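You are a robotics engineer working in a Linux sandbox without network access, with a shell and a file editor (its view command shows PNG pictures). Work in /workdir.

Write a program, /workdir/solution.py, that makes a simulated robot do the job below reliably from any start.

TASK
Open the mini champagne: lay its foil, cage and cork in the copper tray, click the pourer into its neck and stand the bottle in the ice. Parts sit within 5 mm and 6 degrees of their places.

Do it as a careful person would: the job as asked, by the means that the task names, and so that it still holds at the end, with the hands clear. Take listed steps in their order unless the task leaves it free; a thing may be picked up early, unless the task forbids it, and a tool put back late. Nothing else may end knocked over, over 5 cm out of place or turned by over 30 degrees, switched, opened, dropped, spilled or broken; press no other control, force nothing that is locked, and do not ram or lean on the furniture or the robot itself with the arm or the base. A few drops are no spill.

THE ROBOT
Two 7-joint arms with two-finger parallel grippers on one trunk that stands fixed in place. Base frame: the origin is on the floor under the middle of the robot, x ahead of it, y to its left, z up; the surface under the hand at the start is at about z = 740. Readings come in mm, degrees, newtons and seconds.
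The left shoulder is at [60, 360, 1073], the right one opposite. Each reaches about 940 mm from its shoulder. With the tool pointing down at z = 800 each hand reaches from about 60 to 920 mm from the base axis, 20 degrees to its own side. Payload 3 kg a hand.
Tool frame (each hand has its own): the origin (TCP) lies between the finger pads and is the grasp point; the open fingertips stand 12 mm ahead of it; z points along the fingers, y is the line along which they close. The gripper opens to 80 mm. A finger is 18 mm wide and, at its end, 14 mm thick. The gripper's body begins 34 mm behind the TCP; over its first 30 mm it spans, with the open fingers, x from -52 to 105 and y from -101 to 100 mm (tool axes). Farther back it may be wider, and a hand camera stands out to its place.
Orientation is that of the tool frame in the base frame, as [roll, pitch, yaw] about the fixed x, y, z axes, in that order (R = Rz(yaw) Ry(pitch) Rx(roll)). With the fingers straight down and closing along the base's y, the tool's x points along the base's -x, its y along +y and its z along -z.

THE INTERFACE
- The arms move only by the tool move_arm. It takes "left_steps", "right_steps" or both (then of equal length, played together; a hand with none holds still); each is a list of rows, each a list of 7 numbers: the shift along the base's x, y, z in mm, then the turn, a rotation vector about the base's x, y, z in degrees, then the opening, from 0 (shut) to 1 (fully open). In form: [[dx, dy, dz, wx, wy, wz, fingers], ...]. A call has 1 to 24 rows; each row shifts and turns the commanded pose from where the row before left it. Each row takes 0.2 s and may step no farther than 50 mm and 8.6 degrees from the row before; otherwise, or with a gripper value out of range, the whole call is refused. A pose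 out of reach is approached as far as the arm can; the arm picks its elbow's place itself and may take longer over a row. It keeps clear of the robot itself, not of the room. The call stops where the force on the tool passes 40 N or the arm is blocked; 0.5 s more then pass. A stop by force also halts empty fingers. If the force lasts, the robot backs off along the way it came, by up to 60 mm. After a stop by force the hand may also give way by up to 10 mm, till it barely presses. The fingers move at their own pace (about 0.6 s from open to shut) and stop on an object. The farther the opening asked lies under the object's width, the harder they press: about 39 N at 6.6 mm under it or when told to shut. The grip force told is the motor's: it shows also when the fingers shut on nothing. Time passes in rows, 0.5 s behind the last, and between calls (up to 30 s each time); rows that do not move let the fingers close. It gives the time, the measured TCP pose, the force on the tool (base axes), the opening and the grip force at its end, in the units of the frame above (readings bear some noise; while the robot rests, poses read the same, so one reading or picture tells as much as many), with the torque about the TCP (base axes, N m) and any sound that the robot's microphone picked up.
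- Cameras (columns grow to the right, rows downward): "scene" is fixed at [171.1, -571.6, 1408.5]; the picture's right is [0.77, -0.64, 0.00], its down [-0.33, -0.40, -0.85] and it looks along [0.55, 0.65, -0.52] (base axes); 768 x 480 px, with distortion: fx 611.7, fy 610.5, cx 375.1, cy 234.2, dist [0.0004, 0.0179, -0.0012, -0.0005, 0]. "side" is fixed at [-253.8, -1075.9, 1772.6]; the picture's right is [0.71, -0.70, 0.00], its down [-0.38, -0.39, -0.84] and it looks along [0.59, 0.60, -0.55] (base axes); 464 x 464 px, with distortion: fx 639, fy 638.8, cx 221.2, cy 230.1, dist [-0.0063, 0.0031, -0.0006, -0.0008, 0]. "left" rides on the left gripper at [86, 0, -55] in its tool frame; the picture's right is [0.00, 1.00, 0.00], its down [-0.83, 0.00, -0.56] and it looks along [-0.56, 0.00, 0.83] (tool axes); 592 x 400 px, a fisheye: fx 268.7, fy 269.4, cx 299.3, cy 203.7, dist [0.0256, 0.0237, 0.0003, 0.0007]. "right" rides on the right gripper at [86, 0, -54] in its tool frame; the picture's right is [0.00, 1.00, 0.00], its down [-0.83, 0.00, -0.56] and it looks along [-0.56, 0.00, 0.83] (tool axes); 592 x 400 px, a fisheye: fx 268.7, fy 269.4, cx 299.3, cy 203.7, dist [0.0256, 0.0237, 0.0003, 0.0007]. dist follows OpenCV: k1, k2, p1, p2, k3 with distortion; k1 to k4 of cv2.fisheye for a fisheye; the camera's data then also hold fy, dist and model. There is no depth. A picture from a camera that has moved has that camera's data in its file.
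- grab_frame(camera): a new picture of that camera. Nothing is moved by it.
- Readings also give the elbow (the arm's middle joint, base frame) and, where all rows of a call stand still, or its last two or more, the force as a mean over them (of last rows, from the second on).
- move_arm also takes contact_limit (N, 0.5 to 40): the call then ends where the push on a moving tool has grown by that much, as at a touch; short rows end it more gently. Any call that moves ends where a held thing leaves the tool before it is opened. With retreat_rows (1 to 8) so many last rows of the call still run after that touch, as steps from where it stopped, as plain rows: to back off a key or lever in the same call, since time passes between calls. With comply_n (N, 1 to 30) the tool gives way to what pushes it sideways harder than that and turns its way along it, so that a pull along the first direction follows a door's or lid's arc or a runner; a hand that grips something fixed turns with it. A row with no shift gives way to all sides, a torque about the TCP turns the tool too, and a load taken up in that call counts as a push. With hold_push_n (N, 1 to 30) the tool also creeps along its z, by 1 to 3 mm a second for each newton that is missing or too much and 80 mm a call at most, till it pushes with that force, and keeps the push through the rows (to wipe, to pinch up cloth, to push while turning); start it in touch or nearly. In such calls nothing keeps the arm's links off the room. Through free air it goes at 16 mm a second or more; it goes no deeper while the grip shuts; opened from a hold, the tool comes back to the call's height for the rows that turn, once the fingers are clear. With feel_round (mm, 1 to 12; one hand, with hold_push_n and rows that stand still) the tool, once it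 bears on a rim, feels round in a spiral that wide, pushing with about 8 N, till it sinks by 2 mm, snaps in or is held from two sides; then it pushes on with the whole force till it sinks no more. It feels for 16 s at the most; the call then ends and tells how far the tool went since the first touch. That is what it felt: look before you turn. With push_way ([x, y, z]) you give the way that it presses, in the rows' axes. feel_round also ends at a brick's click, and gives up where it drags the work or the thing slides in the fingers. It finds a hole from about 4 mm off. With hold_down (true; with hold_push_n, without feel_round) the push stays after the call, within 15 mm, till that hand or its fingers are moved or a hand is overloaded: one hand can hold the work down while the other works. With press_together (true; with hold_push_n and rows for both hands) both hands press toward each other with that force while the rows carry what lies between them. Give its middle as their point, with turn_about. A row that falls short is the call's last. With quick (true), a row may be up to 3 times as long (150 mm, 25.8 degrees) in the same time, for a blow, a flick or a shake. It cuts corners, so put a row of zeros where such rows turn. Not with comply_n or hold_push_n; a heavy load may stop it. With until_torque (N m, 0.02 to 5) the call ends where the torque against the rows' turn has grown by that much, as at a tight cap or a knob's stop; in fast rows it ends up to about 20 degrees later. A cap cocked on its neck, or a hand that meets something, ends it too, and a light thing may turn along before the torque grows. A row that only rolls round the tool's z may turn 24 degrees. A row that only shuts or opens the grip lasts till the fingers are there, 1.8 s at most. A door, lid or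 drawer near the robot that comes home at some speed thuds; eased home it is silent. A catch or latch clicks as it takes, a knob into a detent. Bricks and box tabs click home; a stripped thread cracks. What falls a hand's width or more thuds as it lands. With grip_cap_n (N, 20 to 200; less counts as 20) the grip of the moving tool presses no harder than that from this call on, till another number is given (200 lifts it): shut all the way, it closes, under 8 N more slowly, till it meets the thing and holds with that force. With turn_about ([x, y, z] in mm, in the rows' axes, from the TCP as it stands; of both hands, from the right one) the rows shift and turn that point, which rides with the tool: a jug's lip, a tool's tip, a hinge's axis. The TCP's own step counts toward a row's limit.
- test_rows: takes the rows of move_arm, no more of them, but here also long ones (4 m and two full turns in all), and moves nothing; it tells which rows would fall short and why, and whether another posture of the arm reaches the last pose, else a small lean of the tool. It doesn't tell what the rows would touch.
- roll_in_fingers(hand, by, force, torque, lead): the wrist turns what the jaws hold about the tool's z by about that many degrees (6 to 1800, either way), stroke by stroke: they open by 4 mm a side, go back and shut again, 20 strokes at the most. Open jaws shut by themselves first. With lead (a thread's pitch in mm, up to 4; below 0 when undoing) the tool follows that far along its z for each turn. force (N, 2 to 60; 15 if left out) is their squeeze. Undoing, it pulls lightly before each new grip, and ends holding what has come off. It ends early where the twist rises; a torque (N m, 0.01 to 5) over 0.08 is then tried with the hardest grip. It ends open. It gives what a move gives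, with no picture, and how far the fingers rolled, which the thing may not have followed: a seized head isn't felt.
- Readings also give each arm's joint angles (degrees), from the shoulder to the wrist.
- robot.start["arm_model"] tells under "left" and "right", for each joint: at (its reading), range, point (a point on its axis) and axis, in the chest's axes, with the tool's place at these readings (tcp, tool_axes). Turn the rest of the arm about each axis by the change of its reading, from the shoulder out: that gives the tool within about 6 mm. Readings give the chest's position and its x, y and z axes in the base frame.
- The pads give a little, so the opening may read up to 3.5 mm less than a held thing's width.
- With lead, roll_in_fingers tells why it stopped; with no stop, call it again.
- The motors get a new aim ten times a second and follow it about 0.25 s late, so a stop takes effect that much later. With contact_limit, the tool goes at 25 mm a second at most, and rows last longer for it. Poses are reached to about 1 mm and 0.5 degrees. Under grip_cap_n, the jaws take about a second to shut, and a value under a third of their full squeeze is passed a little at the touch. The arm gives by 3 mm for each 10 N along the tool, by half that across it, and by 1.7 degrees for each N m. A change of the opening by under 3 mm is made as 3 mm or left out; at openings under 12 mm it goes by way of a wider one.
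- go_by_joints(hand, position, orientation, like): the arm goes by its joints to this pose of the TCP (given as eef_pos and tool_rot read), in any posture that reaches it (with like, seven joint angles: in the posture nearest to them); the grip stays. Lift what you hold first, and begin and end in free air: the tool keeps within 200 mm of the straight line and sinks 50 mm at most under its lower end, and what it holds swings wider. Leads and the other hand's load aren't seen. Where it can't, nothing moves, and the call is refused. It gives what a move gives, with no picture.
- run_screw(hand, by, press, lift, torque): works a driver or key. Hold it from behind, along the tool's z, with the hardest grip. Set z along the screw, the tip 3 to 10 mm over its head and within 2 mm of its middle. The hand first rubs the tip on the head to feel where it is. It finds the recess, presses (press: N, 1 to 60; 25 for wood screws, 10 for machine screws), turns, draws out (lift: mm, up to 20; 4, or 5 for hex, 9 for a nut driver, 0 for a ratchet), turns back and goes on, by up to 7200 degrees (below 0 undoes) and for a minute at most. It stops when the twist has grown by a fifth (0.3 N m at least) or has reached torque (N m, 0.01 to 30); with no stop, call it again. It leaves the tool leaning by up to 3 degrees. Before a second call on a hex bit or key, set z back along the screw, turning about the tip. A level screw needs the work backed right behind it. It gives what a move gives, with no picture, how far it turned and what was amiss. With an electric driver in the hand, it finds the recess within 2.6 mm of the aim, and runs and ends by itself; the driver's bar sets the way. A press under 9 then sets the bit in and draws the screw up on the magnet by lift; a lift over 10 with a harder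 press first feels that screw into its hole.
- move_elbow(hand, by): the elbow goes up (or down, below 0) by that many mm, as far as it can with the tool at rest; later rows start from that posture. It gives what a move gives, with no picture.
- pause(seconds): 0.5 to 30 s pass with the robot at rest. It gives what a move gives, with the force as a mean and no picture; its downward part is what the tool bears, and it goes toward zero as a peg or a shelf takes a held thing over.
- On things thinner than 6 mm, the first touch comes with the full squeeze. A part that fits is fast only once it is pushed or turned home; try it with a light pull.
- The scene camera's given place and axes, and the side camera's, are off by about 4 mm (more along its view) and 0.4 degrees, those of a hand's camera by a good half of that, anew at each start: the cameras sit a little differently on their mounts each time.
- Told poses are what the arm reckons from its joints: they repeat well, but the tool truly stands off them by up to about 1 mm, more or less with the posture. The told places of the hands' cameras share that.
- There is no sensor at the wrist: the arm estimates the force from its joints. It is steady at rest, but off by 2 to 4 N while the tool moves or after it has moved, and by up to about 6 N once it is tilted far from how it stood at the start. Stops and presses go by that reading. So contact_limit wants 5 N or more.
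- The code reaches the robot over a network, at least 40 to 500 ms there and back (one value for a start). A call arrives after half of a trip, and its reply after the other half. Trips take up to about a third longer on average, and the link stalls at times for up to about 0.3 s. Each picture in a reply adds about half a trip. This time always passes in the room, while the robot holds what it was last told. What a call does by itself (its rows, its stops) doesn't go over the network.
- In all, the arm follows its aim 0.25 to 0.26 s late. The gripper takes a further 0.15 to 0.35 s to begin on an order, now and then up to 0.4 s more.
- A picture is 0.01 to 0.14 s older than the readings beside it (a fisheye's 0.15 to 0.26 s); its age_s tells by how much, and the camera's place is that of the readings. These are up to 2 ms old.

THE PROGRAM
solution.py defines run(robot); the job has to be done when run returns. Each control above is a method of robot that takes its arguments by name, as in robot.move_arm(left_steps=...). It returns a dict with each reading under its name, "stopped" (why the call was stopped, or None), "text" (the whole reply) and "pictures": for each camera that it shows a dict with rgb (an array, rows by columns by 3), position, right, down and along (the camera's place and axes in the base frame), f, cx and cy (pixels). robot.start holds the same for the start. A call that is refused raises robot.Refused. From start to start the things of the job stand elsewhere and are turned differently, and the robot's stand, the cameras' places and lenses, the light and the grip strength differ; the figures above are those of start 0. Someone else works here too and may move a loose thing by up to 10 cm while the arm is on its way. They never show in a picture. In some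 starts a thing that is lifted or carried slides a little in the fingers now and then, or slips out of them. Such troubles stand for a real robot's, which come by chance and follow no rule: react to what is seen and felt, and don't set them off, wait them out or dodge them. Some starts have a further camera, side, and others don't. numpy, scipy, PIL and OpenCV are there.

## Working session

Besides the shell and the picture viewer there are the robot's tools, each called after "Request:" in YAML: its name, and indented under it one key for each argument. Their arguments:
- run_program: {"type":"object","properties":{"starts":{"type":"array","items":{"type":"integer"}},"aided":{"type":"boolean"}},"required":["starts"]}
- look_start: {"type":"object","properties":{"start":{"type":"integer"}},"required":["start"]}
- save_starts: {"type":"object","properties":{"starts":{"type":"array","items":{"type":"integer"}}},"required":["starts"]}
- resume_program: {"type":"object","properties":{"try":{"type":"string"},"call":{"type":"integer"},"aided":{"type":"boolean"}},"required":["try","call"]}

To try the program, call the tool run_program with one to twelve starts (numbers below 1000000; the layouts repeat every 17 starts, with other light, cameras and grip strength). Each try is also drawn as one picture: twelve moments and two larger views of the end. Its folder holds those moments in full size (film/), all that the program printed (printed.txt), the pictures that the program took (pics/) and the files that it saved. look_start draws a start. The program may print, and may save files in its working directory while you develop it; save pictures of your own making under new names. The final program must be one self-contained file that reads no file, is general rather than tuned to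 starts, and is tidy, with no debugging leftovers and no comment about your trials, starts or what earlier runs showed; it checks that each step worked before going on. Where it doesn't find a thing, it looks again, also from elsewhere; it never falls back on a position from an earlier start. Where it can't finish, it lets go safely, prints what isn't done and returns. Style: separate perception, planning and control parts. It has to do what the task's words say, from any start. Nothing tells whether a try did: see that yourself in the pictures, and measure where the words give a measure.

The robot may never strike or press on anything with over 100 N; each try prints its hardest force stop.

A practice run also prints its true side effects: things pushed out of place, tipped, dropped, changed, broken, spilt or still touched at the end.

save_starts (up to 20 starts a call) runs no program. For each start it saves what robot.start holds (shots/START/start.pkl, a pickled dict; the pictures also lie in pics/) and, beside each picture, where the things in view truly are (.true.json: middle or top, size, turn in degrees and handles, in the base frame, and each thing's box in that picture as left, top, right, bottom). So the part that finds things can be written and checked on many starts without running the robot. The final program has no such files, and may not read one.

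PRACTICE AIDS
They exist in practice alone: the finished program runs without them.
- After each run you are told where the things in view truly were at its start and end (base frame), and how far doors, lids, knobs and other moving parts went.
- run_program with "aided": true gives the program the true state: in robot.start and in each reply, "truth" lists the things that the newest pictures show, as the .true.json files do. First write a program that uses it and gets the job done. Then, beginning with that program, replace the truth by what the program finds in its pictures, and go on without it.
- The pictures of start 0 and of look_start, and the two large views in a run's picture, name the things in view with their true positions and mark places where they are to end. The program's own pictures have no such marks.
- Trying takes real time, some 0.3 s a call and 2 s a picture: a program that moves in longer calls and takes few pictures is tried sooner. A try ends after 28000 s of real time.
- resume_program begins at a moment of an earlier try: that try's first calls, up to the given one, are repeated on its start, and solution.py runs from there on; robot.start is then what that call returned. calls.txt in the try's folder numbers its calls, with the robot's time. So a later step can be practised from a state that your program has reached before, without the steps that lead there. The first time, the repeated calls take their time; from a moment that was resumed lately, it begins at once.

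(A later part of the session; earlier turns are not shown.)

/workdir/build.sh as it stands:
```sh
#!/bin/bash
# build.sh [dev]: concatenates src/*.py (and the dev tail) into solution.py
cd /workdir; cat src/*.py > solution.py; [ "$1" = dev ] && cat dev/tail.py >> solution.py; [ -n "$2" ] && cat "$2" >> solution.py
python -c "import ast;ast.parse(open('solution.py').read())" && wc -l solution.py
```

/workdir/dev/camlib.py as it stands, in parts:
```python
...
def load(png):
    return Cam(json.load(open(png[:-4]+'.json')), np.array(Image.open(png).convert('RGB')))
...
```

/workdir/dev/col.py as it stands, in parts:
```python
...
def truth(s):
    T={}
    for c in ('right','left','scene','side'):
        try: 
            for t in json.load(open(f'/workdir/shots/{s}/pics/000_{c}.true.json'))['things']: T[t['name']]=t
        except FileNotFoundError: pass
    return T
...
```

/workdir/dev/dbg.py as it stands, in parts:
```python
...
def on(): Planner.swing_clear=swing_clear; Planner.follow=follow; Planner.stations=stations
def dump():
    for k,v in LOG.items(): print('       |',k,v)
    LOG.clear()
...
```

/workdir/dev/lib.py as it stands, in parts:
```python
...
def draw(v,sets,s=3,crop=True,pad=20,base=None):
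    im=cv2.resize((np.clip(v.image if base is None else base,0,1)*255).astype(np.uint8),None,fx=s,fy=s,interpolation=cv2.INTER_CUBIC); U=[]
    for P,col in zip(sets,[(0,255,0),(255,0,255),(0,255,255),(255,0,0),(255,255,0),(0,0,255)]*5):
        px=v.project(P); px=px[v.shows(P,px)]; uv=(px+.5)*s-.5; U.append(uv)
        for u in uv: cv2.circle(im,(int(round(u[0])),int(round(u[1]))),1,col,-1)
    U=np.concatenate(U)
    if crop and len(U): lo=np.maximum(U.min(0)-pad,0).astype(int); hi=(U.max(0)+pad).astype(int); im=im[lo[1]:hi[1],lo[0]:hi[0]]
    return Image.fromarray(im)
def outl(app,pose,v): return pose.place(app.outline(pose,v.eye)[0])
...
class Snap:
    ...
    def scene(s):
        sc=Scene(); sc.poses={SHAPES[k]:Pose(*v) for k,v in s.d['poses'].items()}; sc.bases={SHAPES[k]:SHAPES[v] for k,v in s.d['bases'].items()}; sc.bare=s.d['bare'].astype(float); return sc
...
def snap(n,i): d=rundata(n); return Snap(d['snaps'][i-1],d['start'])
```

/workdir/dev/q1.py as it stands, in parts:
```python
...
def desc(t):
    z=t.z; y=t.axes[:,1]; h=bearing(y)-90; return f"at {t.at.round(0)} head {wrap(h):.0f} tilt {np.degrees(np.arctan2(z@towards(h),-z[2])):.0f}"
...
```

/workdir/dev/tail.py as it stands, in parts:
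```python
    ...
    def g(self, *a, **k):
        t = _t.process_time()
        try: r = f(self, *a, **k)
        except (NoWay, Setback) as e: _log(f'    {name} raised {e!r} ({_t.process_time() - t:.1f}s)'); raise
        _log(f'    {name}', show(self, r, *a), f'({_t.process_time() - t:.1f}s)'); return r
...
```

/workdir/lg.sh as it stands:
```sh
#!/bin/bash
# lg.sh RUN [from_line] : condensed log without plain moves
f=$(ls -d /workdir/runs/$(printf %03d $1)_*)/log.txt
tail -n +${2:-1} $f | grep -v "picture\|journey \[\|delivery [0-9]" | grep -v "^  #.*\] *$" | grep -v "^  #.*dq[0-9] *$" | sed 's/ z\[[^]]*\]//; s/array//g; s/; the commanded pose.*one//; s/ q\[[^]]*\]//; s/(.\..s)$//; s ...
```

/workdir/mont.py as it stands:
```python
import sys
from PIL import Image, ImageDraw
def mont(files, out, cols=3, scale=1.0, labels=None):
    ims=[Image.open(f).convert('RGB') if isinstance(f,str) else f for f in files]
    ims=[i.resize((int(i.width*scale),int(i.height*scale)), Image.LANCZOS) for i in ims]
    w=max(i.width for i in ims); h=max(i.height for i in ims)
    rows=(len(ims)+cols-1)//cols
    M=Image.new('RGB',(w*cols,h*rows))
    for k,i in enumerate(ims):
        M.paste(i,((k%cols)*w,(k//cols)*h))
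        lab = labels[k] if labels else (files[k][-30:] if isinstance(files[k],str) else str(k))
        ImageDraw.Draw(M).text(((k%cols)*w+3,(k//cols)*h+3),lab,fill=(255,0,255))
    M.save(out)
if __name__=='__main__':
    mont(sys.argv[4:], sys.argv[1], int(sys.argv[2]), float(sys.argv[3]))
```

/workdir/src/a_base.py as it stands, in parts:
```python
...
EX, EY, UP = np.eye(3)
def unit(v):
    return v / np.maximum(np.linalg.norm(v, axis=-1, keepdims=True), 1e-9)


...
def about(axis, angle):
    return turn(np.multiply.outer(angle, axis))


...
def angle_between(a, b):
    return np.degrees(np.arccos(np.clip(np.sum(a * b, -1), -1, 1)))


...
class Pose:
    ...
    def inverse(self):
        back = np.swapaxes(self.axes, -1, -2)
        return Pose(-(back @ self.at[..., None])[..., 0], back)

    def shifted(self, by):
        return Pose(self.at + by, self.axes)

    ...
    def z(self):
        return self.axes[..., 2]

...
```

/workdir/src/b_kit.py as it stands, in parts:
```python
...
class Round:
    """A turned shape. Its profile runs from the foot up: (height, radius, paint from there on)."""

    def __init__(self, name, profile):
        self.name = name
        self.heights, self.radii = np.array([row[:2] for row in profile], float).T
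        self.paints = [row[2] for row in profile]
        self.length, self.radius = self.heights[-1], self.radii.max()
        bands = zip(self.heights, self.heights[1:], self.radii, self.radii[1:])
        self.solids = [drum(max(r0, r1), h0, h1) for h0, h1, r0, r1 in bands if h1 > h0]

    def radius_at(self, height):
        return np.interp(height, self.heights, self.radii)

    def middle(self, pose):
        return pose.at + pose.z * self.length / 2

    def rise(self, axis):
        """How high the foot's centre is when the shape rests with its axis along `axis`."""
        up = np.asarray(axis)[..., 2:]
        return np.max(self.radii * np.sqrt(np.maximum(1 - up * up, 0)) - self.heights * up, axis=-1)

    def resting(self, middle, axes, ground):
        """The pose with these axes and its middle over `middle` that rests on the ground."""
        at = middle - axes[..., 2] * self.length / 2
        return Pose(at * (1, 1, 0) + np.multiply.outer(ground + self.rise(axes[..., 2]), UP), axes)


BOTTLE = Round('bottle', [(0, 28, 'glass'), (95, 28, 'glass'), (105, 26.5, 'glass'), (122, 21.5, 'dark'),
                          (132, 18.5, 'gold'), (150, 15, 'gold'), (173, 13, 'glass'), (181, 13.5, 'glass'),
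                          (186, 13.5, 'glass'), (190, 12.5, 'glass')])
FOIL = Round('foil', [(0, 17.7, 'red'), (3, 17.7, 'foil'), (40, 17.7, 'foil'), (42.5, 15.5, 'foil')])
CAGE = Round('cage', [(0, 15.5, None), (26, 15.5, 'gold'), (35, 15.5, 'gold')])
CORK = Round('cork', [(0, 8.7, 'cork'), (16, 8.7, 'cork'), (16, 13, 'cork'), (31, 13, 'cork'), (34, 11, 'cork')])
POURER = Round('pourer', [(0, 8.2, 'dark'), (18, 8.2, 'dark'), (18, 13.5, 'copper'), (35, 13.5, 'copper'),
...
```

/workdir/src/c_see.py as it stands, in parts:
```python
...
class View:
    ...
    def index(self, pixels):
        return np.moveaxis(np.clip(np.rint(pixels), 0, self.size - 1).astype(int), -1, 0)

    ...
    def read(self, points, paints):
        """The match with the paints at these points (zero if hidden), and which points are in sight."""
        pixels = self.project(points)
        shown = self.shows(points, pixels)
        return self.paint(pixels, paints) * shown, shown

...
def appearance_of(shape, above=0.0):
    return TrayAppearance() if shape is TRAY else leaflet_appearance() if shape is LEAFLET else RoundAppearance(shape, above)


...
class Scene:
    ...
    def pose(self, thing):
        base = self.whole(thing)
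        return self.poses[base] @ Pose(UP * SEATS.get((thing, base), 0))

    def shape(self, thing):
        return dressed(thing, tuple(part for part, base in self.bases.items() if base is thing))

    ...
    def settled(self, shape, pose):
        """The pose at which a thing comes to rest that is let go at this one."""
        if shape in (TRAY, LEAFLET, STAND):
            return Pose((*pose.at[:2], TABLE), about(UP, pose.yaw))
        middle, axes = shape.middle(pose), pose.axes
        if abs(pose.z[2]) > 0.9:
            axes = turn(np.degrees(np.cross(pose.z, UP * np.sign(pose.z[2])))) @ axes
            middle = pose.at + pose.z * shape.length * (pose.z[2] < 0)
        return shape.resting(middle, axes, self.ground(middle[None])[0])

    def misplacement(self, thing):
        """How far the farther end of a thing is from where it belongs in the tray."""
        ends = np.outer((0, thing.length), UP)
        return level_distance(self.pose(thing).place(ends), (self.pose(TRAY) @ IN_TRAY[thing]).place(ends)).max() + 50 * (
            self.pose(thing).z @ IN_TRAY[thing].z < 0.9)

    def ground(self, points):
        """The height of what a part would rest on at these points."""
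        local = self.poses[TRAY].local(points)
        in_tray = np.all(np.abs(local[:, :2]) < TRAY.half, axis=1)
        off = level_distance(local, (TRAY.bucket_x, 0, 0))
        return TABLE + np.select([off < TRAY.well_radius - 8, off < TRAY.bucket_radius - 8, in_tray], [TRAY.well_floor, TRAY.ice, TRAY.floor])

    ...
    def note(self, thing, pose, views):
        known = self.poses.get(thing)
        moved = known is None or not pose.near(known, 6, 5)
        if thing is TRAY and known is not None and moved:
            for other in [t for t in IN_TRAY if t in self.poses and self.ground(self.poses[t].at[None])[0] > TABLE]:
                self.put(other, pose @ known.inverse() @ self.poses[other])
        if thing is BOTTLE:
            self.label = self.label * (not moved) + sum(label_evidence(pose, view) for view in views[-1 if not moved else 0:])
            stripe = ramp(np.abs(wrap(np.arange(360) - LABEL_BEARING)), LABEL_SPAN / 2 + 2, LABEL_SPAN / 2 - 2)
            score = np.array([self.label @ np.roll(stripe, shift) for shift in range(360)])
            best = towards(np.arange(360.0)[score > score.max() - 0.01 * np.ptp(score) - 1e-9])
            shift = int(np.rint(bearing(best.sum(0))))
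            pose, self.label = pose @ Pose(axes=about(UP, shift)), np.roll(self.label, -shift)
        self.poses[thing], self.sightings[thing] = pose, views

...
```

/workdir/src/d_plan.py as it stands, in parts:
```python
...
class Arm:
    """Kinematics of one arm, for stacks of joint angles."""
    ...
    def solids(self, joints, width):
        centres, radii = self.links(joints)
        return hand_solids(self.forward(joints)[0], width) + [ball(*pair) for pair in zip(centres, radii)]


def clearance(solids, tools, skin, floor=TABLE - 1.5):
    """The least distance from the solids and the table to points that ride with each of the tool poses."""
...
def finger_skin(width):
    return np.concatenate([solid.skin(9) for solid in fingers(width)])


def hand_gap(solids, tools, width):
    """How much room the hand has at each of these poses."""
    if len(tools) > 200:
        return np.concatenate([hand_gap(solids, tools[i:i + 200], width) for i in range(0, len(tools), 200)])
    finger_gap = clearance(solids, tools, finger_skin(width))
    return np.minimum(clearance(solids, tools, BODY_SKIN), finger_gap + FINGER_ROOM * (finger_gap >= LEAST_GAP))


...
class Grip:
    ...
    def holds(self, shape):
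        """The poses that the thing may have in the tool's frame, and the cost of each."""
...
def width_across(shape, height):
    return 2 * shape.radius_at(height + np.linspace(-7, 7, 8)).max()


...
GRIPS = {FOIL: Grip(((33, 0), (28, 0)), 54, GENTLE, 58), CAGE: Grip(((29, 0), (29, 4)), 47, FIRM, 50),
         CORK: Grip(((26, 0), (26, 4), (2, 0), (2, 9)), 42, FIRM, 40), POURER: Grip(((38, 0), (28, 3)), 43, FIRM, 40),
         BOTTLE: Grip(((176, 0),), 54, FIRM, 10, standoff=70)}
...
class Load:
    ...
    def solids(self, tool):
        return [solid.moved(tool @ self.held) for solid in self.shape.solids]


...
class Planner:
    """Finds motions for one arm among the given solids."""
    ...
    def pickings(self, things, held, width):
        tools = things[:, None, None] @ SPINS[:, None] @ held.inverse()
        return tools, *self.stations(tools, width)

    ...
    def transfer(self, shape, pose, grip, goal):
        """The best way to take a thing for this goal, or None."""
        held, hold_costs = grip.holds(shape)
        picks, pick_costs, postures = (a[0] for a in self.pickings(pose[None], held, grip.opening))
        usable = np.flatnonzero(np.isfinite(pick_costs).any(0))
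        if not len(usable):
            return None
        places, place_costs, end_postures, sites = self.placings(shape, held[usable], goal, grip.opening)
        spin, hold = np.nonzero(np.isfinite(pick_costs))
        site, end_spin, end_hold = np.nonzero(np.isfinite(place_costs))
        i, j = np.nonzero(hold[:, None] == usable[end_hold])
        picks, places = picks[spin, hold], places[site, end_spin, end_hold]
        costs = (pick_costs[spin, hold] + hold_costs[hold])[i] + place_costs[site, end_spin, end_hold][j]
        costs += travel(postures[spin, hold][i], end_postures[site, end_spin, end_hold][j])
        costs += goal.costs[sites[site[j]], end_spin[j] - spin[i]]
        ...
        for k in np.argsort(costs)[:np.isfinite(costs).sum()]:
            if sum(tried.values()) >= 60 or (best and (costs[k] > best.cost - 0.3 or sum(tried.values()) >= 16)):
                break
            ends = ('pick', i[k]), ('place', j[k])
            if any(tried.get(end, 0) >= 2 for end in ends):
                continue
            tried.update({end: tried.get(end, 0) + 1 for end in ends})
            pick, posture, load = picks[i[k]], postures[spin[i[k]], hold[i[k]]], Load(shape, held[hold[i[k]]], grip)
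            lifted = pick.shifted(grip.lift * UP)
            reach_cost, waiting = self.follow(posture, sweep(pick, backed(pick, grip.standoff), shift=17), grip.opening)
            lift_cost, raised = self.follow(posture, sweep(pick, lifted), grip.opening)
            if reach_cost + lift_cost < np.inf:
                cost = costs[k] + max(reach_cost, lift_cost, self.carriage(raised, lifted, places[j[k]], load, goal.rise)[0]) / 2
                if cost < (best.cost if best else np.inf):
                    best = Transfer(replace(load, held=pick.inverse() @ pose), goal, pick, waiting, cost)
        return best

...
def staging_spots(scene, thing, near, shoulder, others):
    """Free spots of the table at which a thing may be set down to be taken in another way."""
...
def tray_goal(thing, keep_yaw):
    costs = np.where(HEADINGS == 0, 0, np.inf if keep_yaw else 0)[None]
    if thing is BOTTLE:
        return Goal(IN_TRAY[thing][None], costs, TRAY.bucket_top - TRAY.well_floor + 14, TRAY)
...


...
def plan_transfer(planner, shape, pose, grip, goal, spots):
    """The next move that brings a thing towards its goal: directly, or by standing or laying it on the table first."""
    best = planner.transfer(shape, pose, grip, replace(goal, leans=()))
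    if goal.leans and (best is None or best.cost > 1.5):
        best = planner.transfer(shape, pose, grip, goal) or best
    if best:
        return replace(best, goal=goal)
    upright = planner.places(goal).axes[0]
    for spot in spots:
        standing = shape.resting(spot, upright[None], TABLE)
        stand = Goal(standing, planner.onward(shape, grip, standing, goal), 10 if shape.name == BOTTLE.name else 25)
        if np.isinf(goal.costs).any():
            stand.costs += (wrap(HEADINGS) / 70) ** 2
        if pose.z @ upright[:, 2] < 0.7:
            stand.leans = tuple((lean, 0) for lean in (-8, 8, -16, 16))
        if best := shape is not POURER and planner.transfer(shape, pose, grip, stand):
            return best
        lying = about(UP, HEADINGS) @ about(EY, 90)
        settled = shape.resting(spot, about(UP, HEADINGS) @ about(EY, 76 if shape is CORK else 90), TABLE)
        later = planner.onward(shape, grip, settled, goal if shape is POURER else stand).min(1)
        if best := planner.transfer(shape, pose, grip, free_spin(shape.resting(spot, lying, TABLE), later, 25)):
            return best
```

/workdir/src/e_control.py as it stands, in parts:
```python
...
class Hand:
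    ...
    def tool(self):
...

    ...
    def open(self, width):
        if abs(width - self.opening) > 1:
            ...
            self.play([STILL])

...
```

```bash
cd /workdir && ./lg.sh 23 38 | grep -v "contact_limit.*[0-9] *$"
```

```text
 approach foil cost 0.4 pick [578.3 131.9 942.7] h-150 t-15 l-0 anchor tray 
 #35 76s r 11 [ 577.6 131.6 1001.7] h-150 t-15 l-0 F[-0.6 -0.4 0.2] w34.0 heard: pop
 in_hand foil (([-0.7, -0.4, 1.9]), ([ 0.1, -0.4, 0. ])) ERR [-1.3 0.4 -2.2] yaw 2.7 tilt 0.5/1 
 confirm tray True [752.6 -57.7 740.1] y-175.4 ERR [ 1.6 1.3 -47.9] yaw 0.6 tilt 0.0/0 
 carry [715.5 -95.8 777.1] h-175 t-15 l0 
 confirm foil True [715.5 -96. 742.2] y174.4 ERR [-0.5 -0.1 -1.5] yaw 2.4 tilt 0.1/0 
 misplacement foil 0.3 
 confirm bottle True [578.4 130.7 740. ] y-160.0 ERR [-0.3 -0. -0. ] yaw 3.0 tilt 0.2/0 
 approach cage cost 0.4 pick [579. 131.3 944. ] h40 t-15 l-0 anchor tray 
 #52 116s r 11 [579.4 131.5 993.5] h40 t-15 l-0 F[-0.1 -0.5 -0.5] w29.0 heard: pop
 in_hand cage (([-1.9, 0.5, 6.2]), ([0.1, 7.7, 0. ])) ERR [ 2.8 1.8 -7.2] yaw 2.4 tilt 7.9/0 
 confirm tray True [752.5 -57.2 739.9] y-175.1 ERR [ 1.5 1.8 -48.1] yaw 0.9 tilt 0.0/0 
 carry [659.9 -90.2 772.8] h25 t-15 l-0 
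 confirm cage True [661.3 -89.5 743.9] y-175.3 ERR [2.3 0.5 0.4] yaw 1.7 tilt 0.0/0 
 misplacement cage 1.5 
 confirm bottle True [580.4 135.5 739.8] y-162.0 ERR [ 2. 3.8 -0.2] yaw 2.0 tilt 0.6/0 
 approach cork cost 3.4 pick [575.4 127.4 915.8] h48 t45 l1 anchor None (11.4s)
 confirm bottle True [580. 134.8 739.9] y-162.0 ERR [ 1.7 3. -0.1] yaw 2.0 tilt 0.6/0 
 approach cork cost 3.5 pick [578.2 130.7 939.9] h38 t45 l1 anchor None (11.8s)
 #79 192s r 10 [578. 130.9 980.8] h38 t45 l1 F[-0.2 -1.9 2.3] w24.1 heard: pop
 in_hand cork (([ 1.2, -0.1, 0.7]), ([ 0.5, -1.2, -0.5])) ERR [-0.3 0.1 -2.5] yaw 16.2 tilt 88.7/95 
 carry [ 624.5 -272.2 757. ] h60 t-45 l-0 
 confirm cork True [ 611.7 -301.8 750.6] y156.5 ERR [-0.4 -0.3 -0.5] yaw -75.5 tilt 87.2/76 
 confirm cork True [ 611.4 -300.6 746.3] y-173.0 ERR [-1. 0.2 -0.8] yaw -45.0 tilt 73.2/76 
 confirm cork True [ 611.8 -300.5 745.8] y-170.1 ERR [-0.6 0.1 -0.8] yaw -42.1 tilt 71.2/76 
 approach cork cost 2.9 pick [ 624.3 -280.7 757.9] h58 t4 l0 anchor None 
 in_hand cork (([-0.8, 0.2, -0.2]), ([-0.1, 3.3, 0.3])) ERR [ 0.6 0.5 -2.3] yaw 63.0 tilt 93.3/95 
 carry [ 625.8 -293.1 757. ] h50 t-15 l-0 
 confirm cork True [ 604.5 -315.9 746. ] y178.9 ERR [-0.4 -0.2 -1.2] yaw -15.1 tilt 73.7/76 
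 confirm cork True [ 604.9 -315.5 745.3] y-175.6 ERR [-0.2 0. -0.9] yaw -9.6 tilt 70.1/76 
 approach cork cost 2.9 pick [ 619.3 -297.4 757.9] h51 t5 l-0 anchor None 
 in_hand cork (([-1.5, 0.2, -0.2]), ([-0. , 4.6, 0.1])) ERR [ 0.9 0.9 -2.7] yaw 12.8 tilt 94.5/97 
 carry [ 626.9 -314.2 757. ] h40 t-15 l-0 
 confirm cork True [ 603.8 -333.7 746.2] y166.7 ERR [ 0.3 -0.1 -1.2] yaw -5.3 tilt 74.3/76 
 confirm cork True [ 604.1 -333.3 745.4] y171.6 ERR [ 0.4 0.1 -1.1] yaw -0.4 tilt 71.1/76 
 approach cork cost 2.9 pick [ 621.9 -318.3 757.6] h40 t4 l-0 anchor None 
 in_hand cork (([-1.3, -0.3, -0.2]), ([-0. , 4.4, 0.1])) ERR [ 1. 0.8 -1.7] yaw 11.4 tilt 94.5/96 
 carry [ 626.9 -324.2 757. ] h40 t-15 l-0 
 confirm cork True [ 603.5 -343.9 746.1] y166.0 ERR [ 0.1 -0.4 -1.3] yaw -5.0 tilt 74.4/76 
 confirm cork True [ 603.9 -343.7 745.4] y170.7 ERR [ 0.3 -0.4 -1.2] yaw -0.3 tilt 71.5/76 
 approach cork cost 2.9 pick [ 621.8 -328.7 757.5] h40 t4 l-0 anchor None 
 in_hand cork (([-2.1, 0.7, -0.9]), ([-0.2, 4.8, 0.7])) ERR [ 1.1 1.3 -2.2] yaw 8.7 tilt 94.7/96 
 carry [ 626.9 -334.2 757. ] h40 t-15 l-0 
 #155 353s r 8 {'contact_limit': 5} [ 626.3 -334.7 756.5] h40 t-15 l-0 F[-2.1 -0.8 0.7] w23.8 stopped in row 8 (right hand): touch; the commanded pose now lies on the row
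 confirm cork True [ 603.4 -353. 745.8] y167.5 ERR [-0. 0.4 -1.3] yaw -3.5 tilt 73.4/76 
 confirm cork True [ 603.6 -353. 745.8] y169.9 ERR [ 0. 0.3 -1. ] yaw -1.1 tilt 71.9/76 
 approach cork cost 2.9 pick [ 621.7 -338. 757.6] h40 t3 l-0 anchor None 
 in_hand cork (([-2.8, 0.1, -0.2]), ([ 0. , 4.5, -0.1])) ERR [ 1. 1.1 -2.4] yaw 16.6 tilt 94.1/96 
 carry [ 626.9 -344.2 757. ] h40 t-15 l-0 
 #171 385s r 8 {'contact_limit': 5} [ 627.3 -344.6 757.3] h40 t-15 l0 F[-0.2 -0.2 1. ] w23.8 stopped in row 8 (right hand): touch; the commanded pose now lies on the row'
 confirm cork True [ 603.8 -362.4 746.2] y167.4 ERR [ 0.2 0.2 -1.1] yaw 1.4 tilt 74.1/76 
 confirm cork True [ 604.3 -362.3 745.6] y171.8 ERR [ 0.4 0.3 -1.1] yaw 5.8 tilt 71.6/76 
 approach cork cost 2.9 pick [ 621.9 -346.9 757.6] h41 t3 l-0 anchor None 
 in_hand cork (([-1.1, 0.3, -0.6]), ([-0.1, 4.4, 0.3])) ERR [ 1.1 0.4 -1.5] yaw 4.2 tilt 94.3/95 
 carry [ 626.9 -354.2 757. ] h40 t-15 l-0 
 confirm cork True [ 604.2 -374.2 746.1] y166.2 ERR [-0.1 0.1 -1.3] yaw -4.8 tilt 74.2/76 
 confirm cork True [ 604.5 -373.9 745.4] y169.9 ERR [-0. 0.3 -1.3] yaw -1.1 tilt 71.8/76 
 approach cork cost 2.9 pick [ 622.6 -359.1 757.3] h39 t3 l0 anchor None 
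 in_hand cork (([-1.8, 0.3, -1.2]), ([-0.1, 4.2, 0.3])) ERR [ 1.4 0.4 -1.5] yaw 6.2 tilt 94.3/96 
 carry [ 626.9 -364.2 757. ] h40 t-15 l-0 
 confirm cork True [ 604.7 -382.8 746.4] y165.6 ERR [ 0.4 -0.3 -1.1] yaw -4.4 tilt 74.8/76 
 confirm cork True [ 605.1 -382.5 745.5] y169.9 ERR [ 0.6 -0.2 -1.3] yaw -0.1 tilt 72.1/76 
 approach cork cost 2.9 pick [ 623.3 -367.6 757.3] h39 t3 l0 anchor None 
 in_hand cork (([-0.6, 0.3, -1.3]), ([-0.1, 4.6, 0.4])) ERR [ 1. 0.3 -1.8] yaw 6.0 tilt 94.4/95 
 carry [ 626.9 -374.2 757. ] h40 t-15 l-0 
 confirm cork True [ 603.2 -393.3 745.9] y167.8 ERR [-0.2 0.1 -1.4] yaw -3.2 tilt 73.8/76 
```

```bash
cd /workdir/dev && cat > v4.py <<'EOF'
from lib import *
import dbg; dbg.on()
from q1 import desc
run,i=map(int,sys.argv[1:3]); s=snap(run,i); sc=s.scene(); A=Arm(s.st,'right'); print(sc.pose(CORK).at,sc.pose(CORK).z)
P=Planner(A,sc.solids(CORK)+s.other,sc.poses); g=GRIPS[CORK]; held,hc=g.holds(CORK)
G=held.inverse(); print([ (int(round(a[2])),int(round(a[0])),round(float(np.degrees(np.arctan2(z[0],-z[2]))),1)) for a,z in zip(G.at,G.z) if a[2]<10])
picks,c,q=(a[0] for a in P.pickings(sc.pose(CORK)[None],held,g.opening))
for sp,h in zip(*np.nonzero(np.isfinite(c))):
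    if G.at[h,2]<10: print(sp,h,G.at[h],desc(picks[sp,h]),c[sp,h].round(2),hand_gap(P.solids,picks[sp,h][None],42))
spots=staging_spots(sc,CORK,sc.pose(CORK).at,A.shoulder,P.solids); print(spots)
t=time.time(); T=plan_transfer(P,CORK,sc.pose(CORK),g,tray_goal(CORK,False),spots); dbg.dump(); print(time.time()-t,desc(T.pick))
EOF
python v4.py 23 22
```

```text
[ 604.46 -315.9   746.02] [0.6  0.75 0.28]
[(2, 0, -180.0), (2, 0, -172.5), (2, 0, -165.0), (2, 0, -120.0), (2, 0, -112.5), (2, 0, -105.0), (2, 0, -97.5), (2, 0, -90.0), (2, 0, -82.5), (2, 0, -75.0), (2, 0, -67.5), (2, 0, -60.0), (2, 0, 60.0), (2, 0, 67.5), (2, 0, 75.0), (2, 0, 82.5), (2, 0, 90.0), (2, 0, 97.5), (2, 0, 105.0), (2, 0, 112.5), (2, 0, 120.0), (2, 0, 165.0), (2, 0, 172.5), (2, 9, -157.5), (2, 9, -150.0), (2, 9, -142.5), (2, 9, -120.0), (2, 9, -112.5), (2, 9, -105.0), (2, 9, -97.5), (2, 9, -90.0), (2, 9, -82.5), (2, 9, -75.0), (2, 9, -67.5), (2, 9, -60.0), (2, 9, -52.5), (2, 9, -45.0), (2, 9, -37.5), (2, -9, 37.5), (2, -9, 45.0), (2, -9, 52.5), (2, -9, 60.0), (2, -9, 67.5), (2, -9, 75.0), (2, -9, 82.5), (2, -9, 90.0), (2, -9, 97.5), (2, -9, 105.0), (2, -9, 112.5), (2, -9, 120.0), (2, -9, 142.5), (2, -9, 150.0), (2, -9, 157.5)]
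2 116 [ 9. -0.  2.] at [ 604. -316.  755.] head -129 tilt -16 0.43 [7.65]
2 117 [ 9. -0.  2.] at [ 604. -316.  755.] head -129 tilt -9 0.75 [8.46]
20 127 [-9. -0.  2.] at [ 604. -316.  755.] head 51 tilt -14 0.39 [7.91]
20 128 [-9. -0.  2.] at [ 604. -316.  755.] head 51 tilt -6 0.28 [8.79]
20 129 [-9. -0.  2.] at [ 604. -316.  755.] head 51 tilt 1 0.21 [9.49]
20 130 [-9. -0.  2.] at [ 604. -316.  755.] head 51 tilt 9 0.32 [8.46]
20 131 [-9. -0.  2.] at [ 604. -316.  755.] head 51 tilt 16 0.43 [7.65]
[array([ 620., -320.,  740.]), array([ 620., -390.,  740.]), array([ 680., -280.,  740.])]
       | pickings (1, 36, 139) n=26 min=0.1 5
       | placings (1, 36, 26) n=0 min=inf 1
       | placings (7, 36, 26) n=0 min=inf 1
       | pickings (1, 36, 139) n=447 min=0.0 1
       | placings (7, 36, 15) n=227 min=0.0 1
       | placings (5, 36, 26) n=0 min=inf 1
       | pickings (36, 36, 139) n=1692 min=0.0 1
       | placings (5, 36, 55) n=109 min=0.2 1
       | placings (36, 36, 26) n=739 min=-0.0 1
       | transfer:471 ok 1
       | transfer:472 ok 1
       | route:323 ok 1
       | carriage:442 ok 2
4.364734172821045 at [ 619. -297.  757.] head 51 tilt 1
```

```bash
cd /workdir/dev && grep -n "picture" ../runs/023_start3/log.txt | head -22 | awk '{printf "%s ", $2 $4}'; cat > v1.py <<'EOF'
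from lib import *
ims=[]
for i in (11,12,13,15,16,18):
    s=snap(23,i); sc=s.scene(); print(i,s.load and s.load.name,{k:(t['centre'],t['size']) for k,t in s.truth.items() if k in('cage','cork','foil')})
    if s.load: ims.append(draw(s.view,[outl(appearance_of(s.load),s.tool@s.held,s.view)],s=4,pad=90))
    else:
        th={11:BOTTLE,13:CAGE,15:BOTTLE,18:CORK}[i]; p=sc.pose(th) if i!=18 else snap(23,19).scene().pose(CORK)
        ims.append(draw(s.view,[outl(appearance_of(sc.shape(th),150*(th is BOTTLE)),p,s.view)],s=4,pad=60))
mont(ims,'../view/a.png',3)
EOF
python v1.py
```

```text
#21 #42 #63 #84 #115 #186 #257 #318 #389 #4410 #4811 #5512 #6113 #6714 #7515 #8216 #8817 #9218 #9619 #10320 #10921 #11222 11 None {'foil': ([716.0, -96.0, 765.0], [36.0, 36.0, 42.0]), 'cage': ([579.0, 131.0, 933.0], [33.0, 31.0, 35.0])}
12 cage {'foil': ([716.0, -96.0, 765.0], [36.0, 36.0, 42.0]), 'cage': ([659.0, -91.0, 862.0], [33.0, 31.0, 35.0])}
13 None {'foil': ([716.0, -96.0, 765.0], [36.0, 36.0, 42.0]), 'cage': ([659.0, -90.0, 761.0], [33.0, 31.0, 35.0])}
15 None {'foil': ([716.0, -96.0, 765.0], [36.0, 36.0, 42.0]), 'cage': ([659.0, -90.0, 761.0], [33.0, 31.0, 35.0]), 'cork': ([579.0, 131.0, 931.0], [26.0, 26.0, 34.0])}
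16 cork {'foil': ([716.0, -96.0, 765.0], [36.0, 36.0, 42.0]), 'cork': ([619.0, -281.0, 782.0], [26.0, 26.0, 34.0])}
18 None {'foil': ([716.0, -96.0, 765.0], [36.0, 36.0, 42.0]), 'cage': ([659.0, -90.0, 761.0], [33.0, 31.0, 35.0]), 'cork': ([621.0, -287.0, 752.0], [26.0, 26.0, 34.0])}
```

View /workdir/view/a.png

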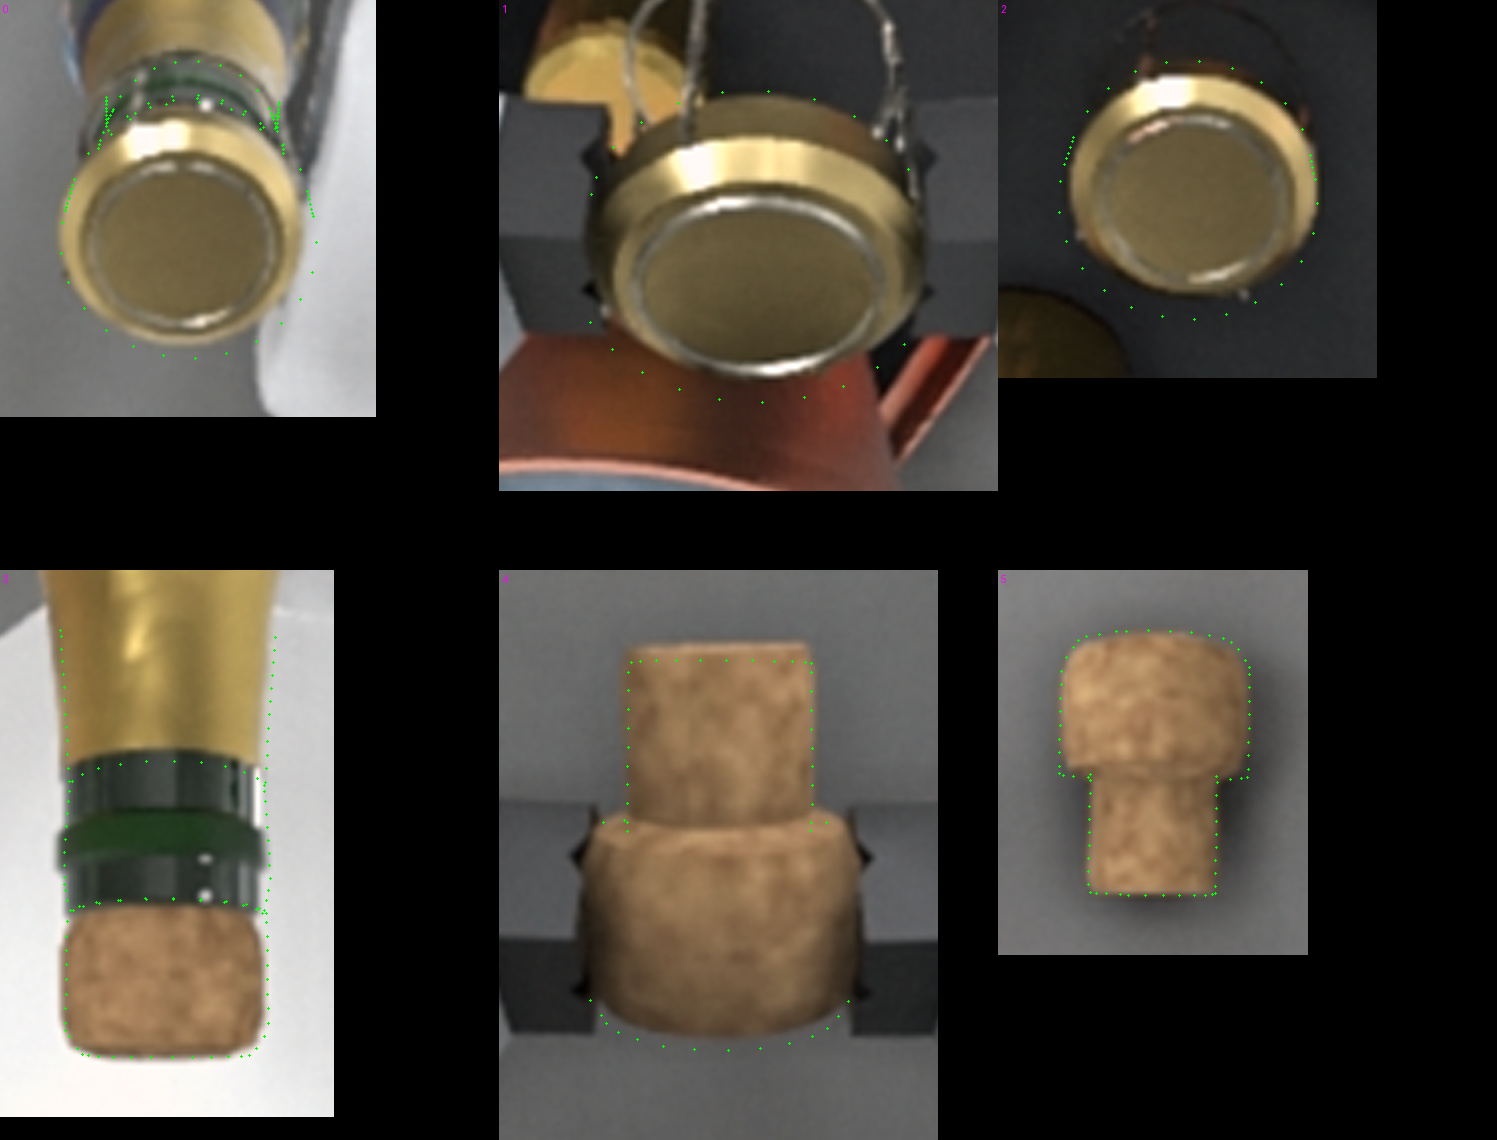

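```bash
cd /workdir && python - <<'EOF'
p='/workdir/src/b_kit.py'; s=open(p).read()
s=s.replace('''    """A turned shape. Its profile runs from the foot up: (height, radius, paint from there on)."""

    def __init__(self, name, profile):
        self.name = name
''','''    """A turned shape. Its profile runs from the foot up: (height, radius, paint from there on).

    `tilts` are the angles of its axis off the vertical at which it can lie on its side.
    """

    def __init__(self, name, profile, tilts=(90,)):
        self.name, self.tilts = name, tilts
''')
s=s.replace("[(0, 15.5, None), (26, 15.5, 'gold'), (35, 15.5, 'gold')]","[(0, 15.5, None), (26, 14.8, 'gold'), (31.5, 14.8, 'gold'), (35, 11.8, 'gold')]")
s=s.replace("[(0, 8.7, 'cork'), (16, 8.7, 'cork'), (16, 13, 'cork'), (31, 13, 'cork'), (34, 11, 'cork')])","[(0, 8.7, 'cork'), (16, 8.7, 'cork'), (16, 11, 'cork'), (18, 12.4, 'cork'), (25, 13, 'cork'),\n                      (31.5, 12.4, 'cork'), (34, 10.4, 'cork')], tilts=(76, 90))")
open(p,'w').write(s)
p='/workdir/src/c_see.py'; s=open(p).read()
old=s[s.index("        middle, axes = shape.middle(pose), pose.axes\n"):s.index("    def misplacement")]
s=s.replace(old,'''        tilt, tilts = angle_between(pose.z, UP), np.array((0, 180, *shape.tilts))
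        rest = tilts[np.argmin(np.abs(tilts - tilt) + 15 * (tilts % 180 == 0))]
        centre = shape.middle(pose) if rest % 180 else pose.at + pose.z * shape.length * (rest > 0)
        return shape.resting(centre, about(unit(np.cross(UP, pose.z)), rest - tilt) @ pose.axes, self.ground(centre[None])[0])

''')
s=s.replace('''        self.poses[thing], self.sightings[thing] = pose, views''','''        self.poses[thing], self.sightings[thing] = self.settled(thing, pose), views''')
open(p,'w').write(s)
p='/workdir/src/d_plan.py'; s=open(p).read()
s=s.replace('''            lifted = pick.shifted(grip.lift * UP)
''','''            lifted = pick.shifted(grip.lift * UP)
''')
s=s.replace('''        usable = np.flatnonzero(np.isfinite(pick_costs).any(0))
        if not len(usable):
''','''        for hold in np.flatnonzero(np.isfinite(pick_costs).any(0)):
            shut = finger_skin(width_across(shape, held[hold].inverse().at[2]) + 2)
            pick_costs[clearance(self.solids, picks[:, hold], shut) < 0, hold] = np.inf
        usable = np.flatnonzero(np.isfinite(pick_costs).any(0))
        if not len(usable):
''')
s=s.replace("for lean in (-8, 8, -16, 16))","for lean in (-8, 8, -16, 16, -23, 23))")
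s=s.replace("about(EY, 76 if shape is CORK else 90)","about(EY, shape.tilts[0])")
open(p,'w').write(s)
EOF
cd dev; python v4.py 23 22 2>&1 | tail -12; sed -i 's/s=snap(run,i); sc=s.scene();/s=snap(run,i); sc=s.scene(); sc.poses[CORK]=sc.settled(CORK,sc.poses[CORK]);/' v4.py; python v4.py 23 22 | tail -22; cd ..; ./build.sh dev
```

```text
[array([ 620., -320.,  740.]), array([ 620., -390.,  740.]), array([ 680., -280.,  740.])]
       | pickings (1, 36, 143) n=26 min=0.1 4
       | placings (1, 36, 26) n=0 min=inf 1
       | placings (7, 36, 26) n=0 min=inf 1
       | pickings (1, 36, 143) n=478 min=0.0 1
       | placings (7, 36, 16) n=227 min=0.0 1
       | placings (7, 36, 26) n=30 min=0.6 1
       | transfer:474 ok 1
       | transfer:475 ok 1
       | route:323 ok 1
       | carriage:442 ok 2
3.5561113357543945 at [ 604. -316.  755.] head 51 tilt 16
20 127 [-9. -0.  2.] at [ 604. -316.  758.] head 51 tilt -39 0.35 [9.14]
20 128 [-9. -0.  2.] at [ 604. -316.  758.] head 51 tilt -31 0.31 [9.21]
20 129 [-9. -0.  2.] at [ 604. -316.  758.] head 51 tilt -24 0.24 [9.54]
20 130 [-9. -0.  2.] at [ 604. -316.  758.] head 51 tilt -16 0.17 [10.12]
20 131 [-9. -0.  2.] at [ 604. -316.  758.] head 51 tilt -8 0.1 [10.94]
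20 132 [-9. -0.  2.] at [ 604. -316.  758.] head 51 tilt -1 0.04 [11.98]
20 133 [-9. -0.  2.] at [ 604. -316.  758.] head 51 tilt 7 0.08 [11.19]
20 134 [-9. -0.  2.] at [ 604. -316.  758.] head 51 tilt 14 0.15 [10.31]
20 135 [-9. -0.  2.] at [ 604. -316.  758.] head 51 tilt 22 0.23 [9.67]
20 136 [-9. -0.  2.] at [ 604. -316.  758.] head 51 tilt 29 0.29 [9.28]
[array([ 620., -320.,  740.]), array([ 620., -390.,  740.]), array([ 680., -280.,  740.])]
       | pickings (1, 36, 143) n=37 min=0.0 4
       | placings (1, 36, 37) n=0 min=inf 1
       | placings (7, 36, 37) n=0 min=inf 1
       | pickings (1, 36, 143) n=478 min=0.0 1
       | placings (7, 36, 16) n=227 min=0.0 1
       | placings (7, 36, 37) n=239 min=0.1 1
       | transfer:474 ok 1
       | transfer:475 ok 1
       | route:323 ok 1
       | carriage:442 ok 2
3.943135976791382 at [ 604. -316.  758.] head 51 tilt 29
1904 solution.py
```

```bash
cd /workdir && python - <<'EOF'
p='/workdir/src/c_see.py'; s=open(p).read()
s=s.replace('''        self.poses[thing], self.sightings[thing] = self.settled(thing, pose), views''','''        else:
            pose = self.settled(thing, pose)
        self.poses[thing], self.sightings[thing] = pose, views''')
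open(p,'w').write(s)
EOF
./build.sh dev
```

```text
1906 solution.py
```

Request:
run_program:
  starts: [3,0,6]
  aided: true

```text
start 3: the program ran to its end; ended at 333 s after 149 calls; force stops 0; side effects: mini is still touched; picture: runs/024_start3/film.png
truly, at the start (base frame, mm): chiller tray middle [751.0, -59.0, 788.0], turned -176.0 degrees; mini champagne bottle middle [621.0, 134.0, 835.0], turned -165.0 degrees; gold foil middle [621.0, 134.0, 932.0], turned -165.0 degrees; copper pourer middle [585.0, -40.0, 777.0], turned -90.0 degrees
truly, at the end (base frame, mm): chiller tray middle [751.0, -59.0, 788.0], turned -176.0 degrees; mini champagne bottle middle [579.0, 130.0, 835.0], turned -165.0 degrees; gold foil middle [714.0, -96.0, 765.0], turned 174.0 degrees; wire cage middle [659.0, -91.0, 761.0], turned -177.0 degrees; small cork middle [686.0, -30.0, 761.0], turned -110.0 degrees; copper pourer middle [579.0, 130.0, 946.0], turned -79.0 degrees
Trying again, since the right arm was stopped: the pose is out of reach.
Stopped: there is no way to take the pourer. Not done: click the pourer into the neck; stand the bottle in the ice; move the hands clear.
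calls 149 pictures 28 cpu 49s time 332s

start 0: the program ran to its end; ended at 532 s after 276 calls; force stops 1, the hardest at 59 N; side effects: none; picture: runs/024_start0/film.png
truly, at the start (base frame, mm): chiller tray middle [744.0, -154.0, 788.0], turned -72.0 degrees; mini champagne bottle middle [650.0, 150.0, 835.0], turned 150.0 degrees; gold foil middle [650.0, 150.0, 932.0], turned 150.0 degrees; copper pourer middle [585.0, -40.0, 777.0], turned -90.0 degrees
truly, at the end (base frame, mm): chiller tray middle [744.0, -154.0, 788.0], turned -72.0 degrees; mini champagne bottle middle [728.0, -102.0, 851.0], turned -69.0 degrees; gold foil middle [792.0, -182.0, 765.0], turned 120.0 degrees; wire cage middle [799.0, -237.0, 761.0], turned 119.0 degrees; small cork middle [732.0, -228.0, 761.0], turned -17.0 degrees; copper pourer middle [728.0, -102.0, 962.0], turned 70.0 degrees
Trying again, since the cage is not where it was seen before.
Trying again, since the cage is not where it was seen before.
Trying again, since the cage is not where it was seen before.
The job is done.
calls 276 pictures 61 cpu 82s time 532s

start 6: the program ran to its end; ended at 305 s after 157 calls; force stops 0; side effects: mini is still touched; picture: runs/024_start6/film.png
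truly, at the start (base frame, mm): chiller tray middle [784.0, -140.0, 788.0], turned -111.0 degrees; mini champagne bottle middle [729.0, 165.0, 835.0], turned -103.0 degrees; gold foil middle [729.0, 165.0, 932.0], turned -103.0 degrees; copper pourer middle [635.0, -90.0, 777.0], turned -90.0 degrees
truly, at the end (base frame, mm): chiller tray middle [784.0, -140.0, 788.0], turned -111.0 degrees; mini champagne bottle middle [627.0, 84.0, 836.0], turned -116.0 degrees; gold foil middle [802.0, -190.0, 765.0], turned -148.0 degrees; wire cage middle [773.0, -238.0, 761.0], turned -111.0 degrees; small cork middle [729.0, -187.0, 761.0], turned -142.0 degrees; copper pourer middle [627.0, 84.0, 947.0], turned -72.0 degrees
Trying again, since the right arm was stopped: the pose is out of reach.
Stopped: there is no way to take the pourer. Not done: click the pourer into the neck; stand the bottle in the ice; move the hands clear.
calls 157 pictures 30 cpu 52s time 304s
```

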